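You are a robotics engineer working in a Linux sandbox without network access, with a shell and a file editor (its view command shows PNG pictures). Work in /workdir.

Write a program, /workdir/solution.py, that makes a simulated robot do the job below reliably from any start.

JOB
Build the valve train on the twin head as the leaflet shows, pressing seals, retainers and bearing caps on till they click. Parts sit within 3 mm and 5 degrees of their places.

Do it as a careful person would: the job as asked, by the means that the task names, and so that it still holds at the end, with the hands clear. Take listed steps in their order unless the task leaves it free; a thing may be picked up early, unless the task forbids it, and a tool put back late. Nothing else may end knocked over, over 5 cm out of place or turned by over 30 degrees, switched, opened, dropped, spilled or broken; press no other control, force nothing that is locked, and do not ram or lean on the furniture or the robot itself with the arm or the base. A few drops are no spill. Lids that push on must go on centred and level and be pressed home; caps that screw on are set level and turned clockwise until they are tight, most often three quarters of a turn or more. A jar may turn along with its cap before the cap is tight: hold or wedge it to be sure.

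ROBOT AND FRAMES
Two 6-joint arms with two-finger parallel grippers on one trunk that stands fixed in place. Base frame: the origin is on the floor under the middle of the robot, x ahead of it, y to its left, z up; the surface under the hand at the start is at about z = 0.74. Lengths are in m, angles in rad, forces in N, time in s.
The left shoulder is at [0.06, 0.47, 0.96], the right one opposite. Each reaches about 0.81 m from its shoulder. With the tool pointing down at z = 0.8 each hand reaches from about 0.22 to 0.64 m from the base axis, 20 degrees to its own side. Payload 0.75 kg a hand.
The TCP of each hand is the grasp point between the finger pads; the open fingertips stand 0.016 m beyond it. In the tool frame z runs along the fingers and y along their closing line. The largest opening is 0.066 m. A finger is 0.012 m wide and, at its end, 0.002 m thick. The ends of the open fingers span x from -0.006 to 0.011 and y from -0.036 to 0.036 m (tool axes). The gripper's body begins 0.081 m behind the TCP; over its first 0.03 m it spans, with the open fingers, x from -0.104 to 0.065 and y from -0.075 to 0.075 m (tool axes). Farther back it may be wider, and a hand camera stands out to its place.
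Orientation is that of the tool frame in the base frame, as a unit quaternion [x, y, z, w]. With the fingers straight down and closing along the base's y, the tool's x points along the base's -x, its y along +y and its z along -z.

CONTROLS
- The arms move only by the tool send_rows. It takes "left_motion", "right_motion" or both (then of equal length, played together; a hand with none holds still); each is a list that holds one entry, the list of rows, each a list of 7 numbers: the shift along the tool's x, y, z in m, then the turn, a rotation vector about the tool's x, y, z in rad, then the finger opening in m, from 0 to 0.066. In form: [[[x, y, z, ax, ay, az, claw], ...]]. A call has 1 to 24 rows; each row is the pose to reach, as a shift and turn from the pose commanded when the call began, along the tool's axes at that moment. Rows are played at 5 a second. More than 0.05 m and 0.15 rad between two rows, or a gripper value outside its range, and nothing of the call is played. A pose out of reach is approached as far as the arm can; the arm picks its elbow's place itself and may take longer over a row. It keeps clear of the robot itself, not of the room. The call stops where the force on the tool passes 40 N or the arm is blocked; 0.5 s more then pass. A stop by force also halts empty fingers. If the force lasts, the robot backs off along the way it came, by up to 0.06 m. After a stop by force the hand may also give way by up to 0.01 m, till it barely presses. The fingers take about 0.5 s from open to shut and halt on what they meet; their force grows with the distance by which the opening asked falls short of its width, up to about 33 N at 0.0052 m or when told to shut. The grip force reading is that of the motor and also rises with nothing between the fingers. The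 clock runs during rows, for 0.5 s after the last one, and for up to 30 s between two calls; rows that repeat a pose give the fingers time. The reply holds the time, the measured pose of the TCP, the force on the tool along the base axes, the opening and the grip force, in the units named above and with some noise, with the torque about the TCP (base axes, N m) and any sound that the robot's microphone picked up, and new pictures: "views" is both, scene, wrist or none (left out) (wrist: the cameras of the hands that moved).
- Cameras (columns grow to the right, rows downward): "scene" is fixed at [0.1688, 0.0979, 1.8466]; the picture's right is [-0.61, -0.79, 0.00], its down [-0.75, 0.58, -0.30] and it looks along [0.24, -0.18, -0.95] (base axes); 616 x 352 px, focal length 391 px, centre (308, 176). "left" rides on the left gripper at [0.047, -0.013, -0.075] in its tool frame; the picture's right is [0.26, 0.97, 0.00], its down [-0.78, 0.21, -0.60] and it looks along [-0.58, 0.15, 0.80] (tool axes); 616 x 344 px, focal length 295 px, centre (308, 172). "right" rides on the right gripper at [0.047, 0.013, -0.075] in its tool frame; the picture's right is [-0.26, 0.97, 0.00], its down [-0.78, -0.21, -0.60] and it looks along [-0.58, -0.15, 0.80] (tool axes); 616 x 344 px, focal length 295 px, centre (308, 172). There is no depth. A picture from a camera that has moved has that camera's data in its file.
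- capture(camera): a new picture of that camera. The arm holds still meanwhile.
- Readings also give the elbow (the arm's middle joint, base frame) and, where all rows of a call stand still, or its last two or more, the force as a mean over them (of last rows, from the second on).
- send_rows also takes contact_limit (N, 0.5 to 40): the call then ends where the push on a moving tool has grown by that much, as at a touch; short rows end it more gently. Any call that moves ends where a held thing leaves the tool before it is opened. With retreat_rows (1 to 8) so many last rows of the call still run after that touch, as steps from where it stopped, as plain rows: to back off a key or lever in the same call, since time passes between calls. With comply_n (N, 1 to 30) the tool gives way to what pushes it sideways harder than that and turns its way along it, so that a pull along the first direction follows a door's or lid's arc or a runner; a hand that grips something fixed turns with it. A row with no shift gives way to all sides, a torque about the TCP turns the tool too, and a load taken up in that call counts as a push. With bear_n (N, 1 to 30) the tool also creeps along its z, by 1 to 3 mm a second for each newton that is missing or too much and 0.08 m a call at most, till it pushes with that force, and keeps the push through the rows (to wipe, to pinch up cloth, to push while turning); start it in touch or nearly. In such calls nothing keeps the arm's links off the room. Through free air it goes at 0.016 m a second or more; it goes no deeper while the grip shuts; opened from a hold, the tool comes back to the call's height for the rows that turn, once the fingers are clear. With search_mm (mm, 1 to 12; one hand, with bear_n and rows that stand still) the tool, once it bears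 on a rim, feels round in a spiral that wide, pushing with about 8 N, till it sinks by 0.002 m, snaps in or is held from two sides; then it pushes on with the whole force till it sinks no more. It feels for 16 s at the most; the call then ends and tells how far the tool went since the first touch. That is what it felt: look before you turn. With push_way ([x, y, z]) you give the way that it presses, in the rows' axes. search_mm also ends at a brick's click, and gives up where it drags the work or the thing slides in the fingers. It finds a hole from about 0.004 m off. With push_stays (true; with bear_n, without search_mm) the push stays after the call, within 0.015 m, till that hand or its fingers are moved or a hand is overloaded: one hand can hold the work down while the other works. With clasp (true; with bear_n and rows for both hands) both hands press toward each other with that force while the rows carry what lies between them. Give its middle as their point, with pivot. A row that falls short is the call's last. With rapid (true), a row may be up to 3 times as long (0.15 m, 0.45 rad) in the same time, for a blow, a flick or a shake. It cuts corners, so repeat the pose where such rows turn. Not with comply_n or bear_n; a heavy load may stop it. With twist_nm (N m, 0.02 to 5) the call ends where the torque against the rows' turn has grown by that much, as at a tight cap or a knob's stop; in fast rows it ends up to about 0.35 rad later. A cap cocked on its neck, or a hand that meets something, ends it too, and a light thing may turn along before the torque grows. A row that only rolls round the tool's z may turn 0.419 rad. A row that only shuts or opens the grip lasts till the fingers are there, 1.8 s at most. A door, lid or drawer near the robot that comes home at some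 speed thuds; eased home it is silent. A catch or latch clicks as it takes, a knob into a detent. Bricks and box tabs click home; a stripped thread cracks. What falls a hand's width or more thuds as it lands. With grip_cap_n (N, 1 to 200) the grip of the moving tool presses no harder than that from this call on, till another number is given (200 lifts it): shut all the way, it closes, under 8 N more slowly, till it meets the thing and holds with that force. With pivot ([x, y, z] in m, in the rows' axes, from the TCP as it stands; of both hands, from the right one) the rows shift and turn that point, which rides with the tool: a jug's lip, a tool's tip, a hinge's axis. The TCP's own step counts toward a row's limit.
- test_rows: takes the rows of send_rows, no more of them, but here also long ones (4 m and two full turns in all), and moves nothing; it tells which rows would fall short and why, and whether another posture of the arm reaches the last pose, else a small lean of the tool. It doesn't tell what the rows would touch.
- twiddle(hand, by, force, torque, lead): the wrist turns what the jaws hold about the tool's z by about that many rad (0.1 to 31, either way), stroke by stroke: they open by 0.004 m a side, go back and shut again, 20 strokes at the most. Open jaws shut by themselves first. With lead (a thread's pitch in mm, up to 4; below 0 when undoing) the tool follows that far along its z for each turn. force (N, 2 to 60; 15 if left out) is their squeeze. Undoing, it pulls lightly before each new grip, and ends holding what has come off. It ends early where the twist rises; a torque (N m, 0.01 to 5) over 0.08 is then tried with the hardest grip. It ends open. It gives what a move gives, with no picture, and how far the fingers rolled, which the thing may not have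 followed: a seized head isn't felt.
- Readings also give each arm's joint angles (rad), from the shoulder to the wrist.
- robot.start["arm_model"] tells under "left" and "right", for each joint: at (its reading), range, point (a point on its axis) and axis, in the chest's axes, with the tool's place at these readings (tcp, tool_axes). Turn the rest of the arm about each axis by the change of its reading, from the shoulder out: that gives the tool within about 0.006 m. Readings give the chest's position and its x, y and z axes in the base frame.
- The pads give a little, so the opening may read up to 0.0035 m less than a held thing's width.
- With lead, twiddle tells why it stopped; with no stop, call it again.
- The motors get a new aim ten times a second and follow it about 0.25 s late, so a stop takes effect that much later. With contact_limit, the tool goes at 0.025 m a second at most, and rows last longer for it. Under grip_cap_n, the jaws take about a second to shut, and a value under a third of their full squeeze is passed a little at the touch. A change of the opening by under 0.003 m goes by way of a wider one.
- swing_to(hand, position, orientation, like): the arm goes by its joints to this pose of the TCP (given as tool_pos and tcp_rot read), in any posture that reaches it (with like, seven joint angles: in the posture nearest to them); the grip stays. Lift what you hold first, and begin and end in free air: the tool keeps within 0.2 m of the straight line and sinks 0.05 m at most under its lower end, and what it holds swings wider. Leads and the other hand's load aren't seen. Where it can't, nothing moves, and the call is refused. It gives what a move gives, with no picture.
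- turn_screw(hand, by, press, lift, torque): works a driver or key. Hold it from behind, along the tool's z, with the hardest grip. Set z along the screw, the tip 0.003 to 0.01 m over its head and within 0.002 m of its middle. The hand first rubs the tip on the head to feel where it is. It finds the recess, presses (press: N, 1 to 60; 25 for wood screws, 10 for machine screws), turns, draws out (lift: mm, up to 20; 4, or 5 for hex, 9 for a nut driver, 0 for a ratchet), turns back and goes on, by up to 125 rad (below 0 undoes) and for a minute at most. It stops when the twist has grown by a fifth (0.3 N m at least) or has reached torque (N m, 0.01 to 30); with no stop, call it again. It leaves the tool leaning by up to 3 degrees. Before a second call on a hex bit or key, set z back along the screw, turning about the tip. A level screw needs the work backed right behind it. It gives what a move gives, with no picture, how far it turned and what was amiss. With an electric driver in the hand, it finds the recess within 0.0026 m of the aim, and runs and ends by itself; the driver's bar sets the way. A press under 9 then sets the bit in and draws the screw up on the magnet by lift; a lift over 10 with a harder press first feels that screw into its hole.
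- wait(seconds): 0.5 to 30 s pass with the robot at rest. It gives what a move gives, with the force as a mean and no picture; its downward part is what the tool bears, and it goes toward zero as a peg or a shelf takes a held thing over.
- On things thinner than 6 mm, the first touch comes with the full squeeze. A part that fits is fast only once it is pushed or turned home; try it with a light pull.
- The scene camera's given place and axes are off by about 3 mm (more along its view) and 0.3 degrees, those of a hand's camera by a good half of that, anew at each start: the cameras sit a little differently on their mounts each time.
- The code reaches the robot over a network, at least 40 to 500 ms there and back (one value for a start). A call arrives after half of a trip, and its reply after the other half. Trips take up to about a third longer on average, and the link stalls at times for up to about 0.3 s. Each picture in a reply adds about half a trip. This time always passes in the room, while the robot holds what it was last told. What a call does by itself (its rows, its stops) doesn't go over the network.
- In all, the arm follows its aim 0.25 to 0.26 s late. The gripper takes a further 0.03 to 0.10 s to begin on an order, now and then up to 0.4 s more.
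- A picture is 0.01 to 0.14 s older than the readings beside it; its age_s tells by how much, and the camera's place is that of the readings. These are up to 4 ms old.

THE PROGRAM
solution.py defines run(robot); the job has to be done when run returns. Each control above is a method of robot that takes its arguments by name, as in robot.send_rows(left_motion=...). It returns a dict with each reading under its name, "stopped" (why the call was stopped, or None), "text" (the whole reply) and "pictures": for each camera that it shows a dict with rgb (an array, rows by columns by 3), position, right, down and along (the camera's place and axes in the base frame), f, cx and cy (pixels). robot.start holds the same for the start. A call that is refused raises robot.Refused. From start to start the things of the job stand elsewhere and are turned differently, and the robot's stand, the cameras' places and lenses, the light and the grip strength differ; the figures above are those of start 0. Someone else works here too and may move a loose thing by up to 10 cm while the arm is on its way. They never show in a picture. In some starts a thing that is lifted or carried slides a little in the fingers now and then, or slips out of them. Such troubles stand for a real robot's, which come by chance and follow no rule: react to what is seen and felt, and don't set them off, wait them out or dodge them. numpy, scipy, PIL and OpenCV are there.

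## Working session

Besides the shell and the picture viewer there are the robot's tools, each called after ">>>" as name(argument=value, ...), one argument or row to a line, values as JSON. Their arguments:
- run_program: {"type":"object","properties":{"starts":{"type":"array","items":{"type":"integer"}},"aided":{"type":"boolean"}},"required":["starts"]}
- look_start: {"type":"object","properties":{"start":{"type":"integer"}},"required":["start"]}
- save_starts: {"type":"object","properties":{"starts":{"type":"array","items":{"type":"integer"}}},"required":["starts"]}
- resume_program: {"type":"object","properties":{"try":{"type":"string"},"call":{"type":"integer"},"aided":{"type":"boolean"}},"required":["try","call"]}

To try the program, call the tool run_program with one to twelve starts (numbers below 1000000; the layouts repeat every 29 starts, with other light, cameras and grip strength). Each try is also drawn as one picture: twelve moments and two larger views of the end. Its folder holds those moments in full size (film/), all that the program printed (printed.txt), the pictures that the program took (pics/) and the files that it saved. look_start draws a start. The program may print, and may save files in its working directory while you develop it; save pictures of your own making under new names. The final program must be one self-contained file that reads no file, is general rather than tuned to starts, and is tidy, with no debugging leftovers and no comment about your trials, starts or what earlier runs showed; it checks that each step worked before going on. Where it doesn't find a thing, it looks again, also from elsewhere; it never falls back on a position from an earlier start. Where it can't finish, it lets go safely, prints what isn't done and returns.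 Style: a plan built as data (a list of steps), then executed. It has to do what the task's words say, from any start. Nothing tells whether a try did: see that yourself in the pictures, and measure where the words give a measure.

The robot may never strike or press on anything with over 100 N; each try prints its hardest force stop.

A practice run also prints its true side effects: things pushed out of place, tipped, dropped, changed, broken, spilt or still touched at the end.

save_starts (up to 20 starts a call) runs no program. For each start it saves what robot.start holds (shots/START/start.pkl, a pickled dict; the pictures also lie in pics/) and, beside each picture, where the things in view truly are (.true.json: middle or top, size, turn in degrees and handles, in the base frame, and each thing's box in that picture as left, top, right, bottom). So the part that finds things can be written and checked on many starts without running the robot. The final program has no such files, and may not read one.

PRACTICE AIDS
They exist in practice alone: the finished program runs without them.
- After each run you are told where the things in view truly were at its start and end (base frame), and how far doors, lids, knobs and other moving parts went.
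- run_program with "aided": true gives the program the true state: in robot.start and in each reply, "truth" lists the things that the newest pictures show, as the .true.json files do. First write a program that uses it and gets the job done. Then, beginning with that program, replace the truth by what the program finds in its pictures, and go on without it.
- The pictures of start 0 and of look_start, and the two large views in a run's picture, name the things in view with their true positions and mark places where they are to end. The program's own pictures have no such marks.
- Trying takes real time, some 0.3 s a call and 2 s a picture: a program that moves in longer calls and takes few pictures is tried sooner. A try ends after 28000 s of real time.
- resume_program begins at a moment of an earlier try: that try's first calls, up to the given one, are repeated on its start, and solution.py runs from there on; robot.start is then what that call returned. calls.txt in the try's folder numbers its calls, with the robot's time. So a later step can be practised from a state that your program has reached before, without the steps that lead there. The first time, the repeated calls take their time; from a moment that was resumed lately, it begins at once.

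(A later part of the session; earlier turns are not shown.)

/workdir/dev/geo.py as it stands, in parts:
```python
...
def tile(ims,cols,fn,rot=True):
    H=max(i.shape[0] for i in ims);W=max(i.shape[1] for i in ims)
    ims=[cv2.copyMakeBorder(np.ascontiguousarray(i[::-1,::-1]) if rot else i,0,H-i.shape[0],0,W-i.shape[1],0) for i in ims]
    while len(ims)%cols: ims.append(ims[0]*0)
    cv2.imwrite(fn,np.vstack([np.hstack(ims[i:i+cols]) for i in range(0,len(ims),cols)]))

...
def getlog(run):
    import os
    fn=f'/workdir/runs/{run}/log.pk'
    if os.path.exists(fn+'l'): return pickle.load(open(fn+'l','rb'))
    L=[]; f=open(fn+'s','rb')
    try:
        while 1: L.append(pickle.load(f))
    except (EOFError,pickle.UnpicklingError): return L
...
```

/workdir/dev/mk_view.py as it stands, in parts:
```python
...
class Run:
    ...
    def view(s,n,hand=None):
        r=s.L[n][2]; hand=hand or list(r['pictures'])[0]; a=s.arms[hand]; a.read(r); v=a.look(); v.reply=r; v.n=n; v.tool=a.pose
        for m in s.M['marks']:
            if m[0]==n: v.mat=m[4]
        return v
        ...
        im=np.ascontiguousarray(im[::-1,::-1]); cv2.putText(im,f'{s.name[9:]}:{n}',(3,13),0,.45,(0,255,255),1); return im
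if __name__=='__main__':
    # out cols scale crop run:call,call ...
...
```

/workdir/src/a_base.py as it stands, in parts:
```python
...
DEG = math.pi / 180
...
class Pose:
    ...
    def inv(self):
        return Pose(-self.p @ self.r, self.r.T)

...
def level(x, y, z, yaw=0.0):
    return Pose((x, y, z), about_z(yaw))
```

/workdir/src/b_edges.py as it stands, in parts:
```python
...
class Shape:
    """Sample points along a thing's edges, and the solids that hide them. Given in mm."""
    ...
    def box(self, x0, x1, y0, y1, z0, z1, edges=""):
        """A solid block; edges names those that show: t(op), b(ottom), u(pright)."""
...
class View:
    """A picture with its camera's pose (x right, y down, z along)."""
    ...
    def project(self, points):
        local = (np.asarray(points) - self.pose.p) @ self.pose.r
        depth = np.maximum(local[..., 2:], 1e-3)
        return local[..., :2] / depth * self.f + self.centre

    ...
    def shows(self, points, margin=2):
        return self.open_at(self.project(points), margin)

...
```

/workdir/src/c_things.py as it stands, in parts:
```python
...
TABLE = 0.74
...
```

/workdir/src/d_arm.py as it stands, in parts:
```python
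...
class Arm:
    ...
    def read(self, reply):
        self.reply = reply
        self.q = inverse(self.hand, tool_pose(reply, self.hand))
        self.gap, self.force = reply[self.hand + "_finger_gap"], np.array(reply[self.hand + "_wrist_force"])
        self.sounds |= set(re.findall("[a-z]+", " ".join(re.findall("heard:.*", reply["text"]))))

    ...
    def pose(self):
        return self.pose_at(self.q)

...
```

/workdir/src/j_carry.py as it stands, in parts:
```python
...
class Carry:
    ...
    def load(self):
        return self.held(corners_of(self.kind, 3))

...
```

```bash
cd /workdir; grep -v "travel\|centre\|lower\| at \|shut\|change" runs/013_start17/notes.txt | cut -c1-190 | head -150
```

```text
[14 32s] head 8 [420.    0.3 740. ] -90.25
[14 32s] stock cam housing 0.70(301,-282,25|0)
[14 32s] stock camshaft 0.35(592,-403,19|3)
[14 32s] stock valve spring 0.74(224,364,17|1) 0.73(584,113,17|1) 0.68(520,127,17|1) 0.58(267,281,23|1)
[14 32s] stock stem seal 0.68(659,225,6|0) 0.66(695,269,6|0) 0.61(331,-20,6|0) 0.48(522,148,7|180)
[14 32s] stock spring retainer 0.93(508,226,12|0) 0.78(253,471,5|0) 0.66(292,-18,5|0) 0.66(518,62,5|0)
[14 32s] stock bearing cap 0.60(567,-117,9|0) 0.45(282,-79,10|1)
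[14 32s] stock tappet 0.83(307,500,11|0) 0.73(296,107,11|1) 0.67(261,37,12|0) 0.63(261,178,16|20)
[14 32s] == stem seal left cost 0.83 tilt 4.0 0.61(331,-20,6|0) to [-63.   0.  65.]
[16 68s] spot 0.61(331,-20,6|0) -> 0.65(331,-21,7|0)
[17 70s] mouth 0.75 99.55 0.87 [ 0.4 -0.2  1.  -0.5  0.6  0. ]
[24 77s] ASTRAY the fingers met something on their way down
[26 87s] spot 0.65(331,-21,8|1) -> 0.55(332,-21,7|12)
[26 87s] == stem seal right cost 1.23 tilt 4.0 0.55(332,-21,7|12) to [21.  0. 65.]
[27 91s] spot 0.55(332,-21,7|12) -> 0.73(330,-22,7|0)
[28 92s] mouth 0.65 80.1 0.87 [-0.3 -0.5  0.8  0.5 -0.1 -0. ]
[33 100s] hold 0.71 72.23 [-0.7 -0.   1.6  0.1  0.8 -0. ]
[33 100s] head 0.7 377.49 [-1.2 -0.6 -0.3 -0.1  0.5  0. ]
[34 101s] hold 0.64 63.95 [ 0.1  0.1 -0.1 -0.3  0.3  0. ]
[34 101s] head 0.72 345.65 [-0.1 -0.1  0.1 -0.1  0.1 -0. ]
[45 110s]   ! None heard: snap
[49 114s] head 0.75 435.09 [ 0.1 -0.   0.1 -0.1 -0.   0. ]
[49 114s] confirm True 0.63 56.83 0.63 [-3.6 -1.8  4.4 -2.3  6.3 -0. ]
[49 114s] == stem seal left cost 1.65 tilt 22.0 0.68(659,225,6|0) to [63.  0. 65.]
[51 122s] spot 0.68(659,225,6|0) -> 0.76(690,213,6|0)
[51 122s] == stem seal left cost 2.25 tilt 22.0 0.66(695,269,6|0) to [-21.   0.  65.]
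[52 125s] spot 0.66(695,269,6|0) -> 0.79(693,267,6|0)
[53 126s] mouth 0.76 98.43 0.84 [ 0.1 -0.3 -0.3  0.1  0.2  0. ]
[57 133s] hold 0.8 75.47 [-1.8  0.1  2.2 -0.   0.8  0. ]
[57 133s] head 0.72 384.77 [-0.6 -0.   0.9 -0.   0.4 -0.2]
[58 134s] hold 0.72 69.26 [ 0.  -0.  -0.1  0.1 -0.  -0. ]
[58 134s] head 0.68 351.97 [ 0.1 -0.9 -0.6  0.1 -0.  -0.2]
[70 144s]   ! None heard: snap
[74 148s] head 0.71 458.53 [-0.3  0.7  0.7 -0.3 -0.2  0.2]
[74 148s] confirm True 0.73 61.71 0.7 [-0.1  0.3  1.2 -1.7 -2.1  0. ]
[74 148s] == stem seal left cost 3.73 tilt 30.0 0.76(688,212,6|0) to [63.  0. 65.]
[75 153s] spot 0.76(688,212,6|0) -> 0.00(688,210,6|0)
[75 153s] ASTRAY it is not where it was seen
[76 154s] spot 0.76(688,212,6|0) -> 0.63(747,194,6|0)
[76 154s] == valve spring left cost 0.16 tilt 4.0 0.68(520,127,17|1) to [58. 27. 74.]
[77 158s] spot 0.68(520,127,17|1) -> 0.73(520,126,17|2)
[78 159s] mouth 0.63 74.88 0.94 [ 0.4 -0.4 -0.1 -0.  -0.2  0. ]
[85 168s] hold 0.6 50.5 [-0.1  0.4 -0.5  0.6 -1.3 -0. ]
[87 171s] set [ 0.7 -1.  -1. ] [ 2.1 -0.4  3.3]
[90 174s] == valve spring left cost 0.47 tilt 22.0 0.73(584,113,17|1) to [58.  16.5 74. ]
[91 178s] spot 0.73(584,113,17|1) -> 0.70(584,111,17|0)
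[92 179s] mouth 0.73 96.57 0.97 [ 0.5 -0.2 -0.9 -0.1 -0.5  0. ]
[99 187s] hold 0.74 75.21 [-0.5  0.3  0.2  0.1  0.1 -0. ]
[101 190s] set [-1.3  0.6 -1.9] [-7.2  4.5  3.5]
[104 193s] == valve spring left cost 0.27 tilt 13.0 0.70(580,165,18|0) to [58. 21. 74.]
[105 196s] spot 0.70(580,165,18|0) -> 0.75(578,166,17|1)
[106 198s] mouth 0.75 96.0 0.97 [-0.1 -0.3 -0.4 -0.1 -0.  -0. ]
[110 204s] hold 0.75 67.2 [-0.9  0.1  0.6  0.1 -0.6 -0. ]
[112 206s] set [ 0.2 -0.2 -0.8] [ 1.6 -0.9  3.7]
[115 209s] == spring retainer left cost 0.7 tilt 4.0 0.93(508,226,12|0) to [58. 33. 74.]
[116 213s] spot 0.93(508,226,12|0) -> 0.84(508,225,10|1)
[117 214s] mouth 0.87 137.76 0.87 [-0.4 -0.4  0.6 -0.1  0.8  0.1]
[121 220s] hold 0.94 120.38 [ 0.1  0.1 -0.2 -0.4 -2.9  0. ]
[123 222s] set [ 3.3 -1.1  1.3] [-0.9  1.4  2.1]
[126 225s] == valve spring left cost 0.12 tilt 4.0 0.75(580,210,18|0) to [58. 39. 74.]
[127 229s] spot 0.75(580,210,18|0) -> 0.75(580,210,17|1)
[128 231s] mouth 0.75 89.86 0.97 [-0.1 -0.3 -0.5 -0.2 -0.1 -0. ]
[135 240s] hold 0.76 68.33 [-0.3  0.1  0.4  0.6  0.5 -0. ]
[137 242s] set [ 1.  -0.6 -2.1] [1.7 0.  4.1]
[140 245s] == spring retainer left cost 0.61 tilt 13.0 0.66(518,61,5|0) to [58.  16.5 74. ]
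[141 251s] spot 0.66(518,61,5|0) -> 0.77(519,61,5|1)
[142 252s] mouth 0.9 149.55 0.65 [-0.3 -0.  -0.1 -0.3  0.7  0. ]
[149 259s] ASTRAY the fingers met something on their way down
[151 266s] spot 0.77(518,61,4|2) -> 0.86(518,62,5|0)
[151 266s] == spring retainer left cost 0.82 tilt 13.0 0.86(518,62,5|0) to [58.  16.5 74. ]
[152 272s] spot 0.86(518,62,5|0) -> 0.81(518,61,4|1)
[153 273s] mouth 0.92 145.21 0.72 [-0.1 -0.2  0.1  0.6  0.4  0. ]
[157 280s] hold 0.95 120.23 [-0.5  0.1 -0.5 -0.2  1.1  0. ]
[159 283s] set [ 0.7 -0.2 -1. ] [-7.9  4.7  3.3]
[162 286s] == spring retainer left cost 0.27 tilt 13.0 0.81(580,165,6|0) to [58. 21. 74.]
[163 289s] spot 0.81(580,165,6|0) -> 0.78(581,165,4|1)
[164 290s] mouth 0.88 137.95 0.69 [-0.  -0.5  0.3  0.   0.8  0. ]
[170 297s] hold 0.95 126.02 [-0.1  0.1 -0.4 -0.1  0.8  0. ]
[172 300s] set [-0.2  0.2 -1.3] [-8.2  4.4  3.7]
[175 303s] == spring retainer left cost 0.27 tilt 13.0 0.78(580,210,6|0) to [58.  16.5 74. ]
[176 306s] spot 0.78(580,210,6|0) -> 0.77(581,210,4|1)
[177 308s] mouth 0.85 137.55 0.68 [-0.1 -0.5 -0.3 -0.3  0.6  0.1]
[182 314s] hold 0.95 127.96 [-0.6  0.1 -0.1  0.2  0.5 -0.1]
[184 316s] set [-1.3  0.3 -1.3] [-10.7   6.6   4. ]
[187 320s] == spring retainer left cost 0.27 tilt 13.0 0.77(580,165,6|0) to [58. 21. 74.]
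[188 322s] spot 0.77(580,165,6|0) -> 0.76(579,165,4|1)
[189 324s] mouth 0.89 144.35 0.71 [ 0.   0.  -0.1  0.3  0.6 -0. ]
[194 330s] hold 0.95 121.19 [ 0.3  0.1 -0.2  0.1  1.1 -0. ]
[196 333s] set [ 1.6 -0.9  0.7] [-1.6  1.   2.7]
[199 336s] == spring retainer left cost 0.27 tilt 13.0 0.76(580,210,6|0) to [58.  16.5 74. ]
[200 339s] spot 0.76(580,210,6|0) -> 0.77(583,208,4|1)
[201 340s] mouth 0.86 134.71 0.67 [-0.3 -0.5 -0.   0.   0.6  0. ]
[205 346s] hold 0.97 125.64 [-1.1  0.1  0.1 -0.2  0.5  0. ]
[207 348s] set [-0.3  0.3 -1.1] [-2.1  1.3  4.4]
[210 352s] == spring retainer left cost 0.27 tilt 13.0 0.77(580,165,6|0) to [58. 21. 74.]
[211 354s] spot 0.77(580,165,6|0) -> 0.77(580,166,4|1)
[212 356s] mouth 0.91 142.83 0.69 [-0.1 -0.4 -0.  -0.   0.6  0. ]
[218 363s] hold 0.95 116.56 [-0.1  0.1 -0.3 -0.   1.   0. ]
[220 365s] set [-0.  -0.4 -1.1] [-4.5  3.2  1.8]
[223 369s] == spring retainer left cost 0.27 tilt 13.0 0.77(580,210,6|0) to [58.  16.5 74. ]
[224 372s] spot 0.77(580,210,6|0) -> 0.76(580,210,4|1)
[225 373s] mouth 0.88 140.37 0.63 [ 0.  -0.5 -0.2 -0.1  0.6  0. ]
[230 379s] hold 0.95 123.06 [-0.8  0.1 -0.2 -0.2  0.5  0. ]
[232 382s] set [ 0.1  0.6 -1.2] [-0.1  0.1  3.5]
[235 385s] == spring retainer left cost 0.27 tilt 13.0 0.76(580,165,6|0) to [58. 21. 74.]
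[236 388s] spot 0.76(580,165,6|0) -> 0.79(580,166,4|1)
[237 390s] mouth 0.86 139.38 0.71 [ 0.5 -0.4 -0.1  0.2  0.6 -0. ]
[242 396s] hold 0.97 119.75 [ 0.4  0.1 -0.3  0.3  0.7 -0.1]
[244 398s] set [ 1.4 -0.5 -0.8] [-3.   1.2  2. ]
[247 402s] == spring retainer left cost 0.27 tilt 13.0 0.79(580,210,6|0) to [58.  16.5 74. ]
[248 405s] spot 0.79(580,210,6|0) -> 0.78(582,210,4|1)
[249 406s] mouth 0.87 143.25 0.67 [-0.2 -0.7 -0.   0.   0.7  0. ]
[254 412s] hold 0.95 121.02 [-0.4  0.1 -0.1  0.1  0.9 -0. ]
[256 415s] set [ 0.5 -1.2 -1.1] [ 1.4 -0.7  2.4]
[259 419s] == spring retainer left cost 0.27 tilt 13.0 0.78(580,165,6|0) to [58. 21. 74.]
[260 421s] spot 0.78(580,165,6|0) -> 0.79(581,163,4|1)
[261 423s] mouth 0.87 141.48 0.71 [-0.4 -0.5 -0.1 -0.3  0.7  0.1]
[266 429s] hold 0.97 119.06 [-0.7  0.1  0.3 -0.4  0.7  0.1]
[268 432s] set [-0.1  0.4 -0.3] [-5.5  2.2  2.3]
[271 435s] == spring retainer left cost 0.27 tilt 13.0 0.79(580,210,6|0) to [58.  16.5 74. ]
[272 438s] spot 0.79(580,210,6|0) -> 0.76(580,211,4|1)
[273 440s] mouth 0.85 132.2 0.67 [-0.2 -0.4 -0.1 -0.1  0.7  0. ]
[278 446s] hold 0.95 118.24 [-0.4  0.1  0.1 -0.3  0.9  0.1]
[280 449s] set [-0.   0.  -1.2] [-1.4  0.   4.2]
[283 452s] == spring retainer left cost 0.27 tilt 13.0 0.76(580,165,6|0) to [58. 21. 74.]
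[284 456s] spot 0.76(580,165,6|0) -> 0.77(581,165,4|1)
[285 457s] mouth 0.89 147.76 0.71 [-0.1 -0.3 -0.3 -0.1  0.7  0. ]
[290 463s] hold 0.97 124.96 [-0.6  0.1 -0.2 -0.3  1.   0.1]
[292 465s] set [ 1.1  0.3 -1.3] [1.5 0.7 3.1]
[295 469s] == spring retainer left cost 0.27 tilt 13.0 0.77(580,210,6|0) to [58.  16.5 74. ]
[296 472s] spot 0.77(580,210,6|0) -> 0.78(582,210,4|1)
[297 474s] mouth 0.87 144.54 0.63 [-0.1  0.1 -0.2 -0.3  0.6  0. ]
[302 480s] hold 0.97 124.03 [-0.7  0.1 -0.3 -0.4  1.   0.1]
[304 482s] set [ 1.2 -0.5  0.2] [ 0.4 -1.3  2.1]
[307 486s] == spring retainer left cost 0.27 tilt 13.0 0.78(580,165,6|0) to [58. 21. 74.]
[308 489s] spot 0.78(580,165,6|0) -> 0.78(583,165,4|1)
[309 491s] mouth 0.88 142.31 0.72 [-0.3 -0.6 -0.  -0.1  0.6  0. ]
[314 497s] hold 0.96 117.19 [-0.9  0.1 -0.1 -0.1  0.8  0. ]
[316 499s] set [ 1.   1.3 -1. ] [ 1.4 -1.   1.5]
[319 503s] == spring retainer left cost 0.27 tilt 13.0 0.78(580,210,6|0) to [58.  16.5 74. ]
[320 506s] spot 0.78(580,210,6|0) -> 0.77(581,212,4|1)
[321 508s] mouth 0.85 142.14 0.63 [ 0.3 -0.7 -0.1 -0.1  0.5  0. ]
[328 515s] hold 0.96 125.58 [ 0.9  0.1 -0.2 -0.1  0.9  0. ]
[330 518s] set [ 0.5 -1.1  0.3] [-1.6  0.8  2.2]
[333 521s] == spring retainer left cost 0.27 tilt 13.0 0.77(580,165,6|0) to [58. 21. 74.]
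[334 525s] spot 0.77(580,165,6|0) -> 0.76(580,165,4|1)
[335 526s] mouth 0.88 143.82 0.69 [ 0.  -0.6 -0.2  0.1  0.6  0. ]
[342 534s] hold 0.96 124.46 [-0.2  0.1 -0.9  0.   0.7 -0. ]
[344 536s] set [-0.1 -0.7 -0.6] [ 1.3 -0.3  2.6]
[347 539s] == spring retainer left cost 0.27 tilt 13.0 0.76(580,210,6|0) to [58.  16.5 74. ]
```

```bash
cd /workdir; export OMP_NUM_THREADS=1; cat > dev/tr.py <<'E'
exec(open('/workdir/dev/geo.py').read())
L=getlog(sys.argv[1]); a,b=int(sys.argv[2]),int(sys.argv[3]); last=None
for i in range(a,min(b+1,len(L))):
    r=L[i][2]
    if r.get('truth') and r['pictures']:
        T=[t for t in r['truth'] if sys.argv[4] in t['name']]
        print(i,round(r['time']),*['%s(%.0f,%.0f,%.0f|%.0f)'%(t['name'][-2:] if len(sys.argv)<6 else t['name'],*(np.array(t['centre'])-(0,0,.74))*1e3,t.get('tilt',0) or 0) for t in T])
E
python dev/tr.py 013_start17 0 78 seal; ls runs/013_start17; cat runs/013_start17/printed.txt | head -40
```

```text
0 0 al(699,269,6|0) al(527,148,6|180) al(664,225,6|0)
3 4 al(699,269,6|0) al(664,225,6|0)
4 6 al(664,225,6|0)
5 11
6 13 al(699,269,6|0) al(664,225,6|0)
7 16
8 18
9 20 al(336,-21,6|0) al(699,269,6|0) al(664,225,6|0)
10 22 al(336,-21,6|0) al(699,269,6|0) al(527,148,6|180) al(664,225,6|0)
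11 24 al(699,269,6|0) al(527,148,6|180) al(664,225,6|0)
12 26 al(336,-21,6|0) al(699,269,6|0) al(527,148,6|180) al(664,225,6|0)
13 27 al(336,-21,6|0) al(527,148,6|180)
16 68 al(336,-21,6|0)
17 70 al(336,-21,6|0)
26 87 al(336,-21,6|0)
27 91 al(336,-21,6|0)
28 92 al(336,-21,6|0)
33 100 al(427,-21,134|1)
34 101 al(425,-21,116|1)
49 114 al(425,-21,72|0) al(699,269,6|0) al(527,148,6|180) al(664,225,6|0)
51 122 al(425,-21,72|0) al(699,269,6|0) al(527,148,6|180) al(709,211,6|0)
52 125 al(425,-21,72|0) al(699,269,6|0) al(527,148,6|180) al(753,196,6|0)
53 126 al(425,-21,72|0) al(699,269,6|0) al(527,148,6|180) al(753,196,6|0)
57 133 al(425,-21,72|0) al(423,15,134|0) al(527,148,6|180) al(753,196,6|0)
58 134 al(425,-21,72|0) al(424,21,118|1) al(527,148,6|180) al(753,196,6|0)
74 148 al(425,-21,72|0) al(425,21,72|0) al(527,148,6|180) al(753,196,6|0)
75 153 al(425,-21,72|0) al(425,21,72|0) al(527,148,6|180) al(753,196,6|0)
76 154 al(425,-21,72|0) al(425,21,72|0) al(527,148,6|180) al(753,196,6|0)
77 158 al(425,-21,72|0) al(425,21,72|0) al(527,148,6|180) al(753,196,6|0)
78 159 al(425,-21,72|0) al(425,21,72|0) al(527,148,6|180) al(753,196,6|0)
calls.txt
film
film.png
log.pks
marks.pkl
notes.txt
pics
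printed.txt
solution.py
stem seal: the fingers met something on their way down
stem seal: it is not where it was seen
spring retainer: the fingers met something on their way down
Giving up: 2 of 4 seats for a stem seal are still empty
Not done: press the four stem seals on, green side up, till they click
Not done: set the four valve springs over the stems
Not done: press the four spring retainers on till they click
Not done: set the cam housing on its dowels
Not done: put the four tappets in, closed side up
Not done: lay the camshaft in, its sprocket at the label's end
Not done: press the two bearing caps on till they click
```

```bash
cd /workdir; sed -n 1,200p runs/013_start17/notes.txt | grep -n "" | sed -n 9,75p | cut -c1-170
```

```text
9:[14 32s] == stem seal left cost 0.83 tilt 4.0 0.61(331,-20,6|0) to [-63.   0.  65.]
10:[14 32s] travel left 0.88 26 3.0
11:[16 68s] spot 0.61(331,-20,6|0) -> 0.65(331,-21,7|0)
12:[16 68s] change [-0.3 -0.7  1.   0.3  0.1 -0. ]
13:[17 70s] mouth 0.75 99.55 0.87 [ 0.4 -0.2  1.  -0.5  0.6  0. ]
14:[21 73s] at [-0.8  1.6 -5. ] [  6.2 -10.4  -4.2]
15:[24 77s] ASTRAY the fingers met something on their way down
16:[24 77s] travel left 0.0 24 38.0
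17:[25 83s] travel right 0.0 15 38.0
18:[26 87s] spot 0.65(331,-21,8|1) -> 0.55(332,-21,7|12)
19:[26 87s] == stem seal right cost 1.23 tilt 4.0 0.55(332,-21,7|12) to [21.  0. 65.]
20:[26 87s] travel right 0.0 6 3.0
21:[27 91s] spot 0.55(332,-21,7|12) -> 0.73(330,-22,7|0)
22:[27 91s] change [-2.7 -1.8  0.4 -8.6  8.9  0. ]
23:[28 92s] mouth 0.65 80.1 0.87 [-0.3 -0.5  0.8  0.5 -0.1 -0. ]
24:[30 94s] at [-0.   0.2  0.6] [1.  1.7 1.5]
25:[31 95s] shut 13.3 [-0.5  0.6  0.8]
26:[32 98s] travel right 0.91 9 3.0
27:[33 100s] hold 0.71 72.23 [-0.7 -0.   1.6  0.1  0.8 -0. ]
28:[33 100s] head 0.7 377.49 [-1.2 -0.6 -0.3 -0.1  0.5  0. ]
29:[34 101s] hold 0.64 63.95 [ 0.1  0.1 -0.1 -0.3  0.3  0. ]
30:[34 101s] head 0.72 345.65 [-0.1 -0.1  0.1 -0.1  0.1 -0. ]
31:[34 101s] centre [[ 0.4 -0.2  0.1]]
32:[35 102s] lower 40.72 [-0.3  0.7 42.4] [ 9.3 11.9 -0.2]
33:[36 103s] lower 36.5 [-0.   1.6 39.6] [0.3 1.7 1.7]
34:[37 104s] lower 32.28 [-0.1 -1.2 32.4] [-6.7 -7.5  0.8]
35:[38 104s] lower 28.05 [ 0.5  1.5 31.7] [-1.  -1.7  3.8]
36:[39 105s] lower 23.83 [ 0.3  0.4 24.8] [0.4 0.6 3.1]
37:[40 106s] lower 19.61 [-0.4 -0.2 19.8] [-5.6 -7.6  0.8]
38:[41 107s] lower 15.39 [ 0.4  0.6 16.3] [0.1 0.2 3.8]
39:[42 108s] lower 11.17 [ 0.4  0.7 12.3] [-0.3  0.   4.5]
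40:[43 108s] lower 6.94 [0.4 0.6 8. ] [0.2 2.1 2.5]
41:[44 109s] lower 2.72 [-0.4 -0.3  2.3] [-5.  -6.4  0.8]
42:[45 110s]   ! None heard: snap
43:[45 110s] lower -1.5 [-0.   0.  -0.3] [1.2 1.3 6.7]
44:[49 114s] head 0.75 435.09 [ 0.1 -0.   0.1 -0.1 -0.   0. ]
45:[49 114s] confirm True 0.63 56.83 0.63 [-3.6 -1.8  4.4 -2.3  6.3 -0. ]
46:[49 114s] == stem seal left cost 1.65 tilt 22.0 0.68(659,225,6|0) to [63.  0. 65.]
47:[49 114s] travel right 0.0 16 4.33
48:[50 119s] travel left 0.0 11 3.0
49:[51 122s] spot 0.68(659,225,6|0) -> 0.76(690,213,6|0)
50:[51 122s] == stem seal left cost 2.25 tilt 22.0 0.66(695,269,6|0) to [-21.   0.  65.]
51:[51 122s] travel left 0.84 5 3.0
52:[52 125s] spot 0.66(695,269,6|0) -> 0.79(693,267,6|0)
53:[52 125s] change [-1.4 -1.6 -0.3  0.2 -0.3 -0. ]
54:[53 126s] mouth 0.76 98.43 0.84 [ 0.1 -0.3 -0.3  0.1  0.2  0. ]
55:[54 128s] at [-0.6  0.9  0.4] [-9.7  2.   2.6]
56:[55 129s] shut 13.0 [-1.1  0.8  2.7]
57:[56 130s] travel left 0.88 12 0.25
58:[57 133s] hold 0.8 75.47 [-1.8  0.1  2.2 -0.   0.8  0. ]
59:[57 133s] head 0.72 384.77 [-0.6 -0.   0.9 -0.   0.4 -0.2]
60:[58 134s] hold 0.72 69.26 [ 0.  -0.  -0.1  0.1 -0.  -0. ]
61:[58 134s] head 0.68 351.97 [ 0.1 -0.9 -0.6  0.1 -0.  -0.2]
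62:[58 134s] centre [[ 0.7  0.3 -1.8]]
63:[59 135s] centre [[-0.1  0.2  0.6]]
64:[60 136s] lower 40.25 [-1.2  0.5 38.3] [-5.   6.   1.4]
65:[61 137s] lower 36.07 [-0.2 -1.6 37.3] [-2.5  2.5  1.5]
66:[62 138s] lower 31.9 [ 1.3 -0.4 32.9] [ 1.1 -1.5  2.5]
67:[63 138s] lower 27.72 [ 1.  -0.7 30.6] [0.  0.1 3.8]
68:[64 139s] lower 23.55 [ 0.6 -0.5 24.2] [ 0.2 -0.9  3.4]
69:[65 140s] lower 19.37 [ 0.5 -0.6 20.2] [-0.4  1.1  3.9]
70:[66 141s] lower 15.2 [ 0.6 -0.7 15.9] [ 0.8 -0.3  3.9]
71:[67 141s] lower 11.02 [ 0.6 -0.4 11.4] [-0.8  0.3  3.2]
72:[68 142s] lower 6.85 [ 0.5 -0.5  7.6] [ 0.6 -1.5  2.7]
73:[69 143s] lower 2.67 [ 0.2 -0.5  2.9] [0.8 0.2 3.5]
74:[70 144s]   ! None heard: snap
75:[70 144s] lower -1.5 [ 0.4 -0.6  0.7] [-0.7  2.5  6.6]
```

```bash
cd /workdir; export OMP_NUM_THREADS=1; cat > dev/lf.py <<'E'
import json,glob,numpy as np
for i in range(29):
    T={}
    for f in glob.glob(f'/workdir/shots/{i}/pics/*.true.json'):
        d=json.load(open(f)); d=d if isinstance(d,list) else d.get('things',d)
        for t in d:
            if 'leaf' in t['name'] or 'stand' in t['name']: T[t['name']]=t
    print(i,*[(n,t['centre'] if 'centre' in t else t.get('middle'),t['size'],t.get('yaw',t.get('turn')),t.get('tilt')) for n,t in T.items()])
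E
python dev/lf.py 2>&1 | cut -c1-200; ls shots/9 shots/9/pics
```

```text
0
1
2
3
4
5
6
7
8
9
10
11
12
13
14
15
16
17
18
19
20
21
22
23
24
25
26
27
28
shots/9:
pics
start.pkl

shots/9/pics:
000_left.json
000_left.png
000_left.true.json
000_right.json
000_right.png
000_right.true.json
000_scene.json
000_scene.png
000_scene.true.json
```

```bash
cd /workdir; grep -n "==\|ASTRAY\|MISHAP\|felt\|confirm\| ! [a-z]" runs/013_start2/notes.txt | cut -d: -f2- | cut -c1-150
```

```text
[14 36s] == stem seal right cost 0.58 tilt 4.0 0.66(282,-120,6|0) to [63.  0. 65.]
[33 104s]   ! stopped in row 5 (right hand): it sank and bears again, or is held from two sides; the commanded pose is now the measured one the right 
[33 104s] felt [ 0.1 -0.1  0.5] [-1.1 -0.5  3.5]
[62 134s] confirm False 0.74 56.4 0.65 [ 0.2 -0.7  1.1 -1.5 -1.5  0. ]
[65 138s] ASTRAY it has not clicked
[67 141s] == stem seal right cost 1.26 tilt 13.0 0.70(221,-63,6|0) to [21.  0. 65.]
[96 183s] confirm True 0.7 64.88 0.7 [-1.3 -0.4  1.4  0.8  1.1 -0. ]
[96 183s] == stem seal right cost 2.28 tilt 4.0 0.62(423,-261,69|0) to [63.  0. 65.]
[119 213s] confirm True 0.66 52.64 0.68 [-0.8  0.3  1.9  4.  -0.6 -0. ]
[119 213s] == stem seal right cost 2.84 tilt 13.0 0.65(307,87,12|0) to [-21.   0.  65.]
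[128 228s] ASTRAY the fingers met something on their way down
[130 236s] == stem seal right cost 3.37 tilt 13.0 0.74(309,87,12|0) to [-21.   0.  65.]
[158 278s] confirm True 0.69 60.5 0.71 [-1.  -0.5  1.4  1.   0.2 -0. ]
[158 278s] == stem seal right cost 3.73 tilt 22.0 0.72(280,143,12|0) to [-63.   0.  65.]
[185 313s] confirm True 0.75 64.2 0.73 [-0.4 -1.5  1.4 -2.  -2.  -0. ]
[185 313s] == valve spring right cost 0.13 tilt 4.0 0.75(505,-229,18|0) to [21.  0. 62.]
[216 352s] confirm False 0.71 57.7 0.96 [ 2.2  0.8 -3.3  0.3 -2.   0. ]
[216 352s] == valve spring right cost 2.32 tilt 30.0 0.46(431,93,24|0) to [-21.   0.  62.]
[247 392s] confirm False 0.66 56.09 0.96 [ 1.3  2.8 -2.3  1.4 -1.1 -0. ]
[247 392s] == valve spring left cost 3.63 tilt 37.0 0.73(396,294,17|1) to [-63.   0.  62.]
[278 455s] felt [ 1.7 -2.3 -3.3] [-6.4  8.8 12.2]
[283 461s] confirm False 0.44 40.23 0.84 [ 1.7 -2.2 -5.2  0.1  0.3  0. ]
[283 461s] == valve spring right cost 5.77 tilt 37.0 0.72(240,195,18|1) to [63.  0. 62.]
[324 519s] confirm False 0.45 34.95 0.75 [-0.9  1.3 -3.7  0.4  0.4  0. ]
[324 519s] == spring retainer right cost 0.88 tilt 4.0 0.70(272,-73,5|0) to [63.  0. 95.]
[329 531s] ASTRAY it has gone from between the fingers
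[330 533s] == spring retainer right cost 1.0 tilt 4.0 0.80(337,-103,5|0) to [63.  0. 95.]
[353 565s] confirm True 0.88 105.09 0.91 [-0.2  0.2 -0.1 -0.6 -0.   0. ]
[353 565s] == spring retainer right cost 3.19 tilt 30.0 0.65(595,-49,5|0) to [21.  0. 95.]
[375 595s] confirm True 0.82 89.01 0.89 [ 0.3  1.2 -1.1 -0.3  1.1  0. ]
[375 595s] == spring retainer left cost 3.99 tilt 37.0 0.70(632,76,5|0) to [-63.   0.  95.]
[410 642s] confirm True 0.92 95.72 0.91 [ 0.8 -0.9 -1.2  0.8  0.4  0. ]
[410 642s] == spring retainer left cost 6.55 tilt 48.0 0.75(658,176,5|0) to [-21.   0.  95.]
[428 686s] felt [-0.2  0.3  1.5] [-9.4 15.5 10.9]
[443 703s] confirm True 0.83 91.48 0.74 [ 0.2 -0.7 -0.2 -0.  -0.1 -0. ]
[443 703s] == cam housing right cost 0.65 tilt 4.0 0.72(283,-259,23|1) to [ 0.   0.  81.5]
[478 752s] confirm False 0.72 262.42 0.89 [ 0.  -2.9  3.4 -1.6 -0.1  0. ]
[478 752s] == tappet right cost 1.77 tilt 4.0 0.77(589,-190,11|0) to [63.  0. 86.]
[487 767s] ASTRAY the fingers met something on their way down
[488 771s] == tappet right cost 2.0 tilt 13.0 0.77(522,-89,12|1) to [21.  0. 86.]
[509 804s] confirm False 0.93 80.9 0.95 [ 0.8  0.7 -1.3 -0.8  0.5  0. ]
[509 804s] == tappet right cost 2.4 tilt 22.0 0.87(384,96,18|0) to [-63.   0.  86.]
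[533 838s] confirm False 0.92 84.88 0.92 [ 0.8  0.   0.3 -1.  -0.   0. ]
[533 838s] == tappet right cost 2.22 tilt 13.0 0.73(589,-190,9|3) to [63.  0. 86.]
[551 863s] confirm False 0.83 77.1 0.93 [ 0.4  1.   1.2  0.9 -1.5 -0. ]
[551 863s] == tappet left cost 7.03 tilt 48.0 0.75(520,278,12|0) to [-21.   0.  86.]
[570 898s]   ! stopped in row 5 (left hand): it sank and bears again, or is held from two sides; the commanded pose is now the measured one the left t
[570 898s] felt [ 1.3 -3.1  9.8] [-1.4  1.1  1.4]
[585 931s] felt [-22.2  35.7  23.6] [-4.8  8.8  6.7]
[589 936s]   ! stopped in row 6 (left hand): the force on the tool passed its limit at 52 N (the readings are from after the stop); the commanded pose
[598 952s] MISHAP the arm was stopped on its way
[598 952s] == tappet left cost 7.01 tilt 48.0 0.49(520,278,12|0) to [-21.   0.  86.]
[607 967s] ASTRAY the fingers met something on their way down
[608 972s] == tappet left cost 7.03 tilt 48.0 0.85(521,276,12|0) to [-21.   0.  86.]
[624 1001s]   ! stopped in row 5 (left hand): it sank and bears again, or is held from two sides; the commanded pose is now the measured one the left 
[624 1001s] felt [ 1.5 -3.1  8. ] [-0.9  2.2  2.4]
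[639 1034s] felt [-26.9  29.9  16.3] [-1.5 -1.9  8.1]
[643 1039s]   ! stopped in row 6 (left hand): the force on the tool passed its limit at 52 N (the readings are from after the stop); the commanded pos
[651 1052s] MISHAP the arm was stopped on its way
[651 1052s] == tappet left cost 7.03 tilt 48.0 0.48(521,276,12|0) to [-21.   0.  86.]
[669 1089s]   ! stopped in row 5 (left hand): it sank and bears again, or is held from two sides; the commanded pose is now the measured one the left 
[669 1089s] felt [ 2.  -5.6  3.8] [-4.8  7.7  5.3]
[673 1094s]   ! stopped (left hand): the force on the tool passed its limit at 40 N (the readings are from after the stop); the commanded pose is now 
[682 1110s]   ! stopped in row 5 (left hand): it sank and bears again, or is held from two sides; the commanded pose is now the measured one the left 
[682 1110s] felt [ 1.5 -3.3  6.2] [-3.6  6.2  0.3]
[687 1116s] confirm False 0.0 0 0.0 [ 0.  0.  0. -0.  0. -0.]
[687 1116s] == camshaft right cost 0.39 tilt 4.0 0.48(442,-504,34|1) to [  0.    0.  123.7]
[713 1156s] confirm False 0.66 138.76 0.32 [-0.2  1.6  0.3 -0.6 -0.  -0.2]
[713 1156s] == bearing cap right cost 0.3 tilt 4.0 0.72(536,-324,9|1) to [-98.2   0.  123.7]
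[734 1186s] confirm True 0.8 136.25 0.95 [ 0.6  1.5 -1.7  1.2 -1.4  0.2]
[734 1186s] == bearing cap right cost 0.74 tilt 4.0 0.63(326,-570,10|2) to [ 98.2   0.  123.7]
[754 1216s] confirm True 0.86 145.4 0.84 [-0.5  1.2 -1.3 -0.   1.3  0.9]
```

```bash
cd /workdir; export OMP_NUM_THREADS=1; python - <<'E'
import json,glob,pickle
d=json.load(open('/workdir/shots/9/pics/000_scene.true.json')); print(type(d)); print(str(d)[:700])
exec(open('/workdir/dev/geo.py').read())
import os
for run in sorted(os.listdir('runs')):
    if run[:3] in ('012','013'):
        T={}
        for n,k,r in getlog(run)[:20]:
            for t in r.get('truth') or []: T[t['name']]=t
        print(run,[(n,t['centre'],t['size'],t['yaw'],t.get('tilt')) for n,t in T.items() if 'leaf' in n or 'sheet' in n or 'easel' in n])
print(T.keys())
E
```

```text
<class 'dict'>
{'time_s': 0.0, 'things': [{'name': 'blue valve spring', 'centre': [0.474, 0.389, 0.758], 'size': [0.024, 0.024, 0.036], 'yaw': -33.0, 'tilt': 0, 'foot_top_z': [0.74, 0.776], 'box': [213, 281, 225, 299]}, {'name': 'bucket tappet', 'centre': [0.426, 0.21, 0.758], 'size': [0.03, 0.03, 0.024], 'yaw': -168.0, 'tilt': 0, 'foot_top_z': [0.746, 0.77], 'box': [264, 235, 276, 250]}, {'name': 'blue valve spring', 'centre': [0.284, 0.32, 0.752], 'size': [0.024, 0.024, 0.036], 'yaw': 82.0, 'tilt': 90, 'foot_top_z': [0.74, 0.764], 'box': [299, 286, 317, 301]}, {'name': 'bucket tappet', 'centre': [0.615, -0.057, 0.752], 'size': [0.03, 0.03, 0.024], 'yaw': -89.0, 'tilt': 0, 'foot_top_z': [0.74, 0.764], 'bo
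012_start1 [('leaflet', [0.74, -0.153, 0.873], [0.42, 0.193, 0.265], -76.0, 0)]
012_start13 []
012_start17 []
012_start18 []
012_start20 []
012_start21 []
012_start22 []
012_start28 []
012_start3 []
012_start4 []
012_start6 []
012_start9 []
013_start0 []
013_start17 [('leaflet', [0.727, -0.044, 0.873], [0.42, 0.193, 0.265], -89.0, 0)]
013_start2 []
013_start9 []
dict_keys(['blue valve spring', 'bucket tappet', 'cam housing', 'camshaft', 'stem seal', 'spring retainer'])
```

View /workdir/runs/013_start9/film.png

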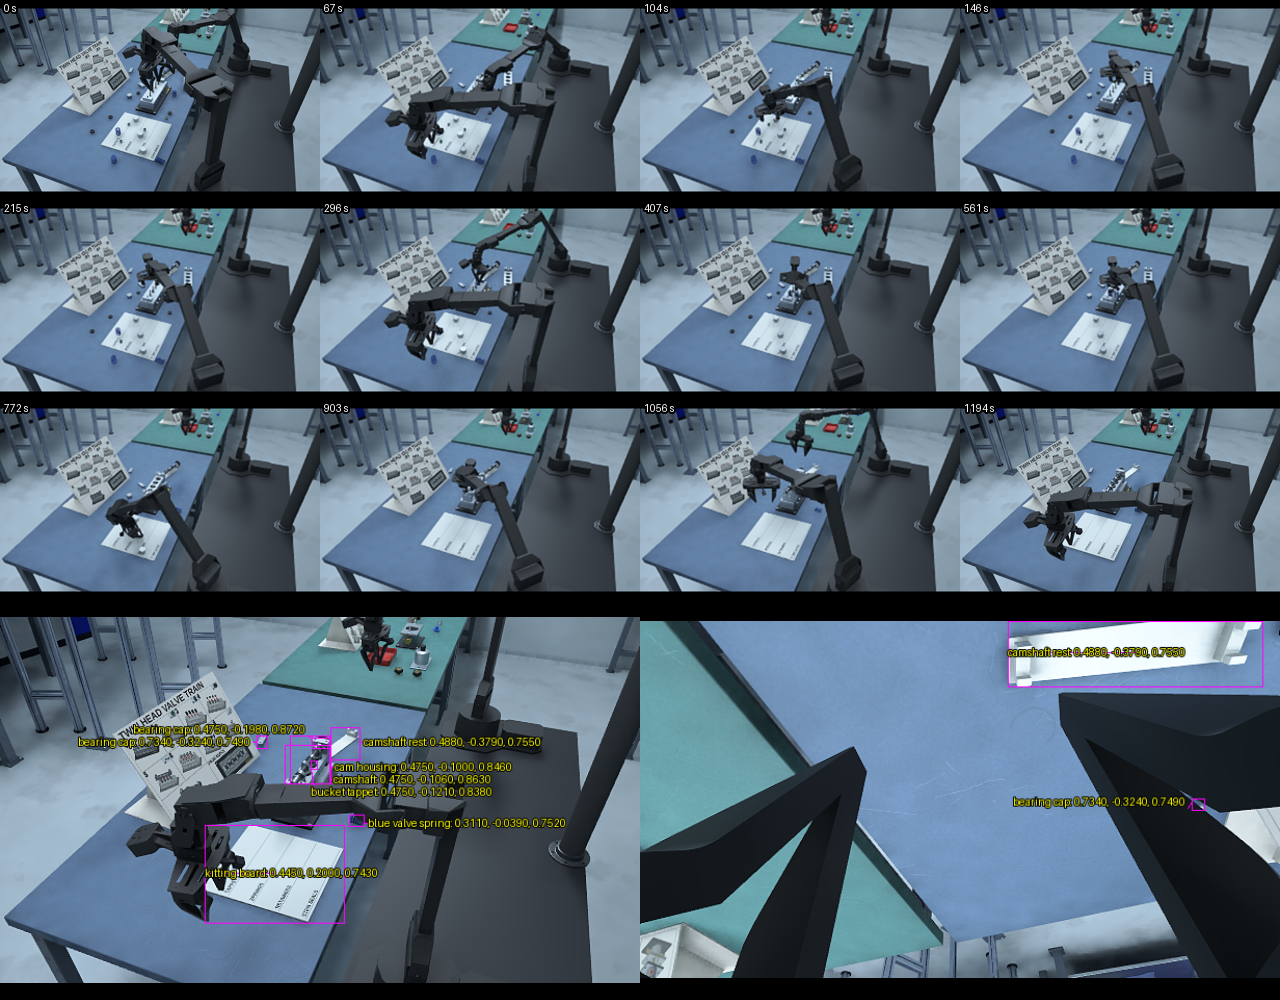

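```bash
cd /workdir; export OMP_NUM_THREADS=1; cat dev/sv.py; python - <<'E'
exec(open('/workdir/dev/mk_view.py').read())
R=Run('013_start17'); ims=[]
S=Shape(10); S.box(-210,210,-96.5,96.5,0,265,'tbu'); P=level(.727-.005,-.044,TABLE,-89*DEG)
for n in range(0,14):
    for h,p in R.L[n][2]['pictures'].items():
        v=View(p) if h=='scene' else R.view(n,h)
        if v.shows(P(S.points)).mean()>.2:
            im=v.rgb[:344,:,::-1].copy()
            for u in v.project(P(S.points))[(v.pose.inv(P(S.points))[:,2]>.02)]: cv2.circle(im,tuple(np.rint(u).astype(int)),1,(0,0,255),-1)
            im=np.ascontiguousarray(im[::-1,::-1]); cv2.putText(im,f'{n}{h}',(3,13),0,.5,(0,255,255),1); ims.append(im)
print(len(ims)); tile(ims[:9],3,'v/a.png',rot=False)
E
```

```text
exec(open('/workdir/dev/geo.py').read())
RUNS=sorted(r.split('/')[-1] for r in glob.glob('/workdir/runs/012_*')+glob.glob('/workdir/runs/008_*')+glob.glob('/workdir/runs/009_start19'))
def all_truth(L):
    T=[]
    for n,k,r in L:
        for t in r.get('truth') or []:
            if 'centre' in t and not any(t['name']==u['name'] and norm(np.subtract(t['centre'],u['centre']))<.004 for u in T): T.append(t)
    return T
def survey_of(run):
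    """calibrated survey views, head, truth (cached)"""
    import os
    L=replay(run); S=[r for n,k,r in L[1:] if 'left' in r['pictures'] and 'right' in r['pictures']][:7 if int(run[:3])<=12 else len(SURVEY)]
    R=Fake(run); R.quiet=True; arms=[Arm(R,h) for h in HANDS]; views=[]
    for r in S:
        for a in arms: a.read(r); views.append(a.look())
    fn=f'/workdir/v/cal_{run}.pkl'
    if not os.path.exists(fn):
        ss=[Sighting(v,f) for v in views for f in [find_head(v)] if f.share>.5 and f.count>150]
        h=calibrate(arms,ss); pickle.dump(([a.errors for a in arms],h.p,h.r),open(fn,'wb'))
    E,p,r=pickle.load(open(fn,'rb'))
    for a,e in zip(arms,E): a.errors=e
    for v in views: v.pose=v.arm.pose_at(v.q)@v.arm.mount
    n=[i for i,x in enumerate(L) if x[2] is S[-1]][0]
    return views,Pose(p,r),all_truth(L[:n+2]),arms
def world_of(run,h,parts=False):
    W=World(); W.head=h
    for n,p,r,s in pickle.load(open(f'/workdir/v/found_{run}.pkl','rb')):
        if n in('board','rest'): W.fixtures.append(((BOARD if n=='board' else REST).shape,Pose(p,r)))
        elif parts: W.parts.append(Part([k for k in SOUGHT if k.name==n][0],Pose(p,r),s))
    return W
def closeups(run,A):
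    for i,(n,kw,r) in enumerate(replay(run)):
        if len(r['pictures'])==1:
            a=A[HANDS.index(list(r['pictures'])[0])]; a.read(r); v=a.look(); v.n=i; v.reply=r; yield vTraceback (most recent call last):
  File "<stdin>", line 1, in <module>
  File "<string>", line 24, in <module>
IndexError: list index out of range
```

```bash
cd /workdir; export OMP_NUM_THREADS=1; sed -i "s/^if __name__=='__main__':/if __name__=='__main__' and 'mk_view' in sys.argv[0]:/" dev/mk_view.py; sed -i "s/^if __name__=='__main__':/if __name__=='__main__' and 'jq.py' in sys.argv[0]:/" dev/jq.py; cat > /tmp/a.py <<'E'
exec(open('/workdir/dev/mk_view.py').read())
R=Run('013_start17'); ims=[]
S=Shape(10); S.box(-210,210,-96.5,96.5,0,265,'tbu'); P=level(.727-.005,-.044,TABLE,-89*DEG)
for n in range(0,14):
    for h,p in R.L[n][2]['pictures'].items():
        v=View(p) if h=='scene' else R.view(n,h)
        if v.shows(P(S.points)).mean()>.2:
            im=v.rgb[:344,:,::-1].copy()
            for u in v.project(P(S.points))[(v.pose.inv(P(S.points))[:,2]>.02)]: cv2.circle(im,tuple(np.rint(u).astype(int)),1,(0,0,255),-1)
            im=np.ascontiguousarray(im[::-1,::-1]); cv2.putText(im,f'{n}{h}',(3,13),0,.5,(0,255,255),1); ims.append(im)
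print(len(ims)); tile(ims[:6],2,'v/a.png',rot=False)
E
python /tmp/a.py
```

```text
6
```

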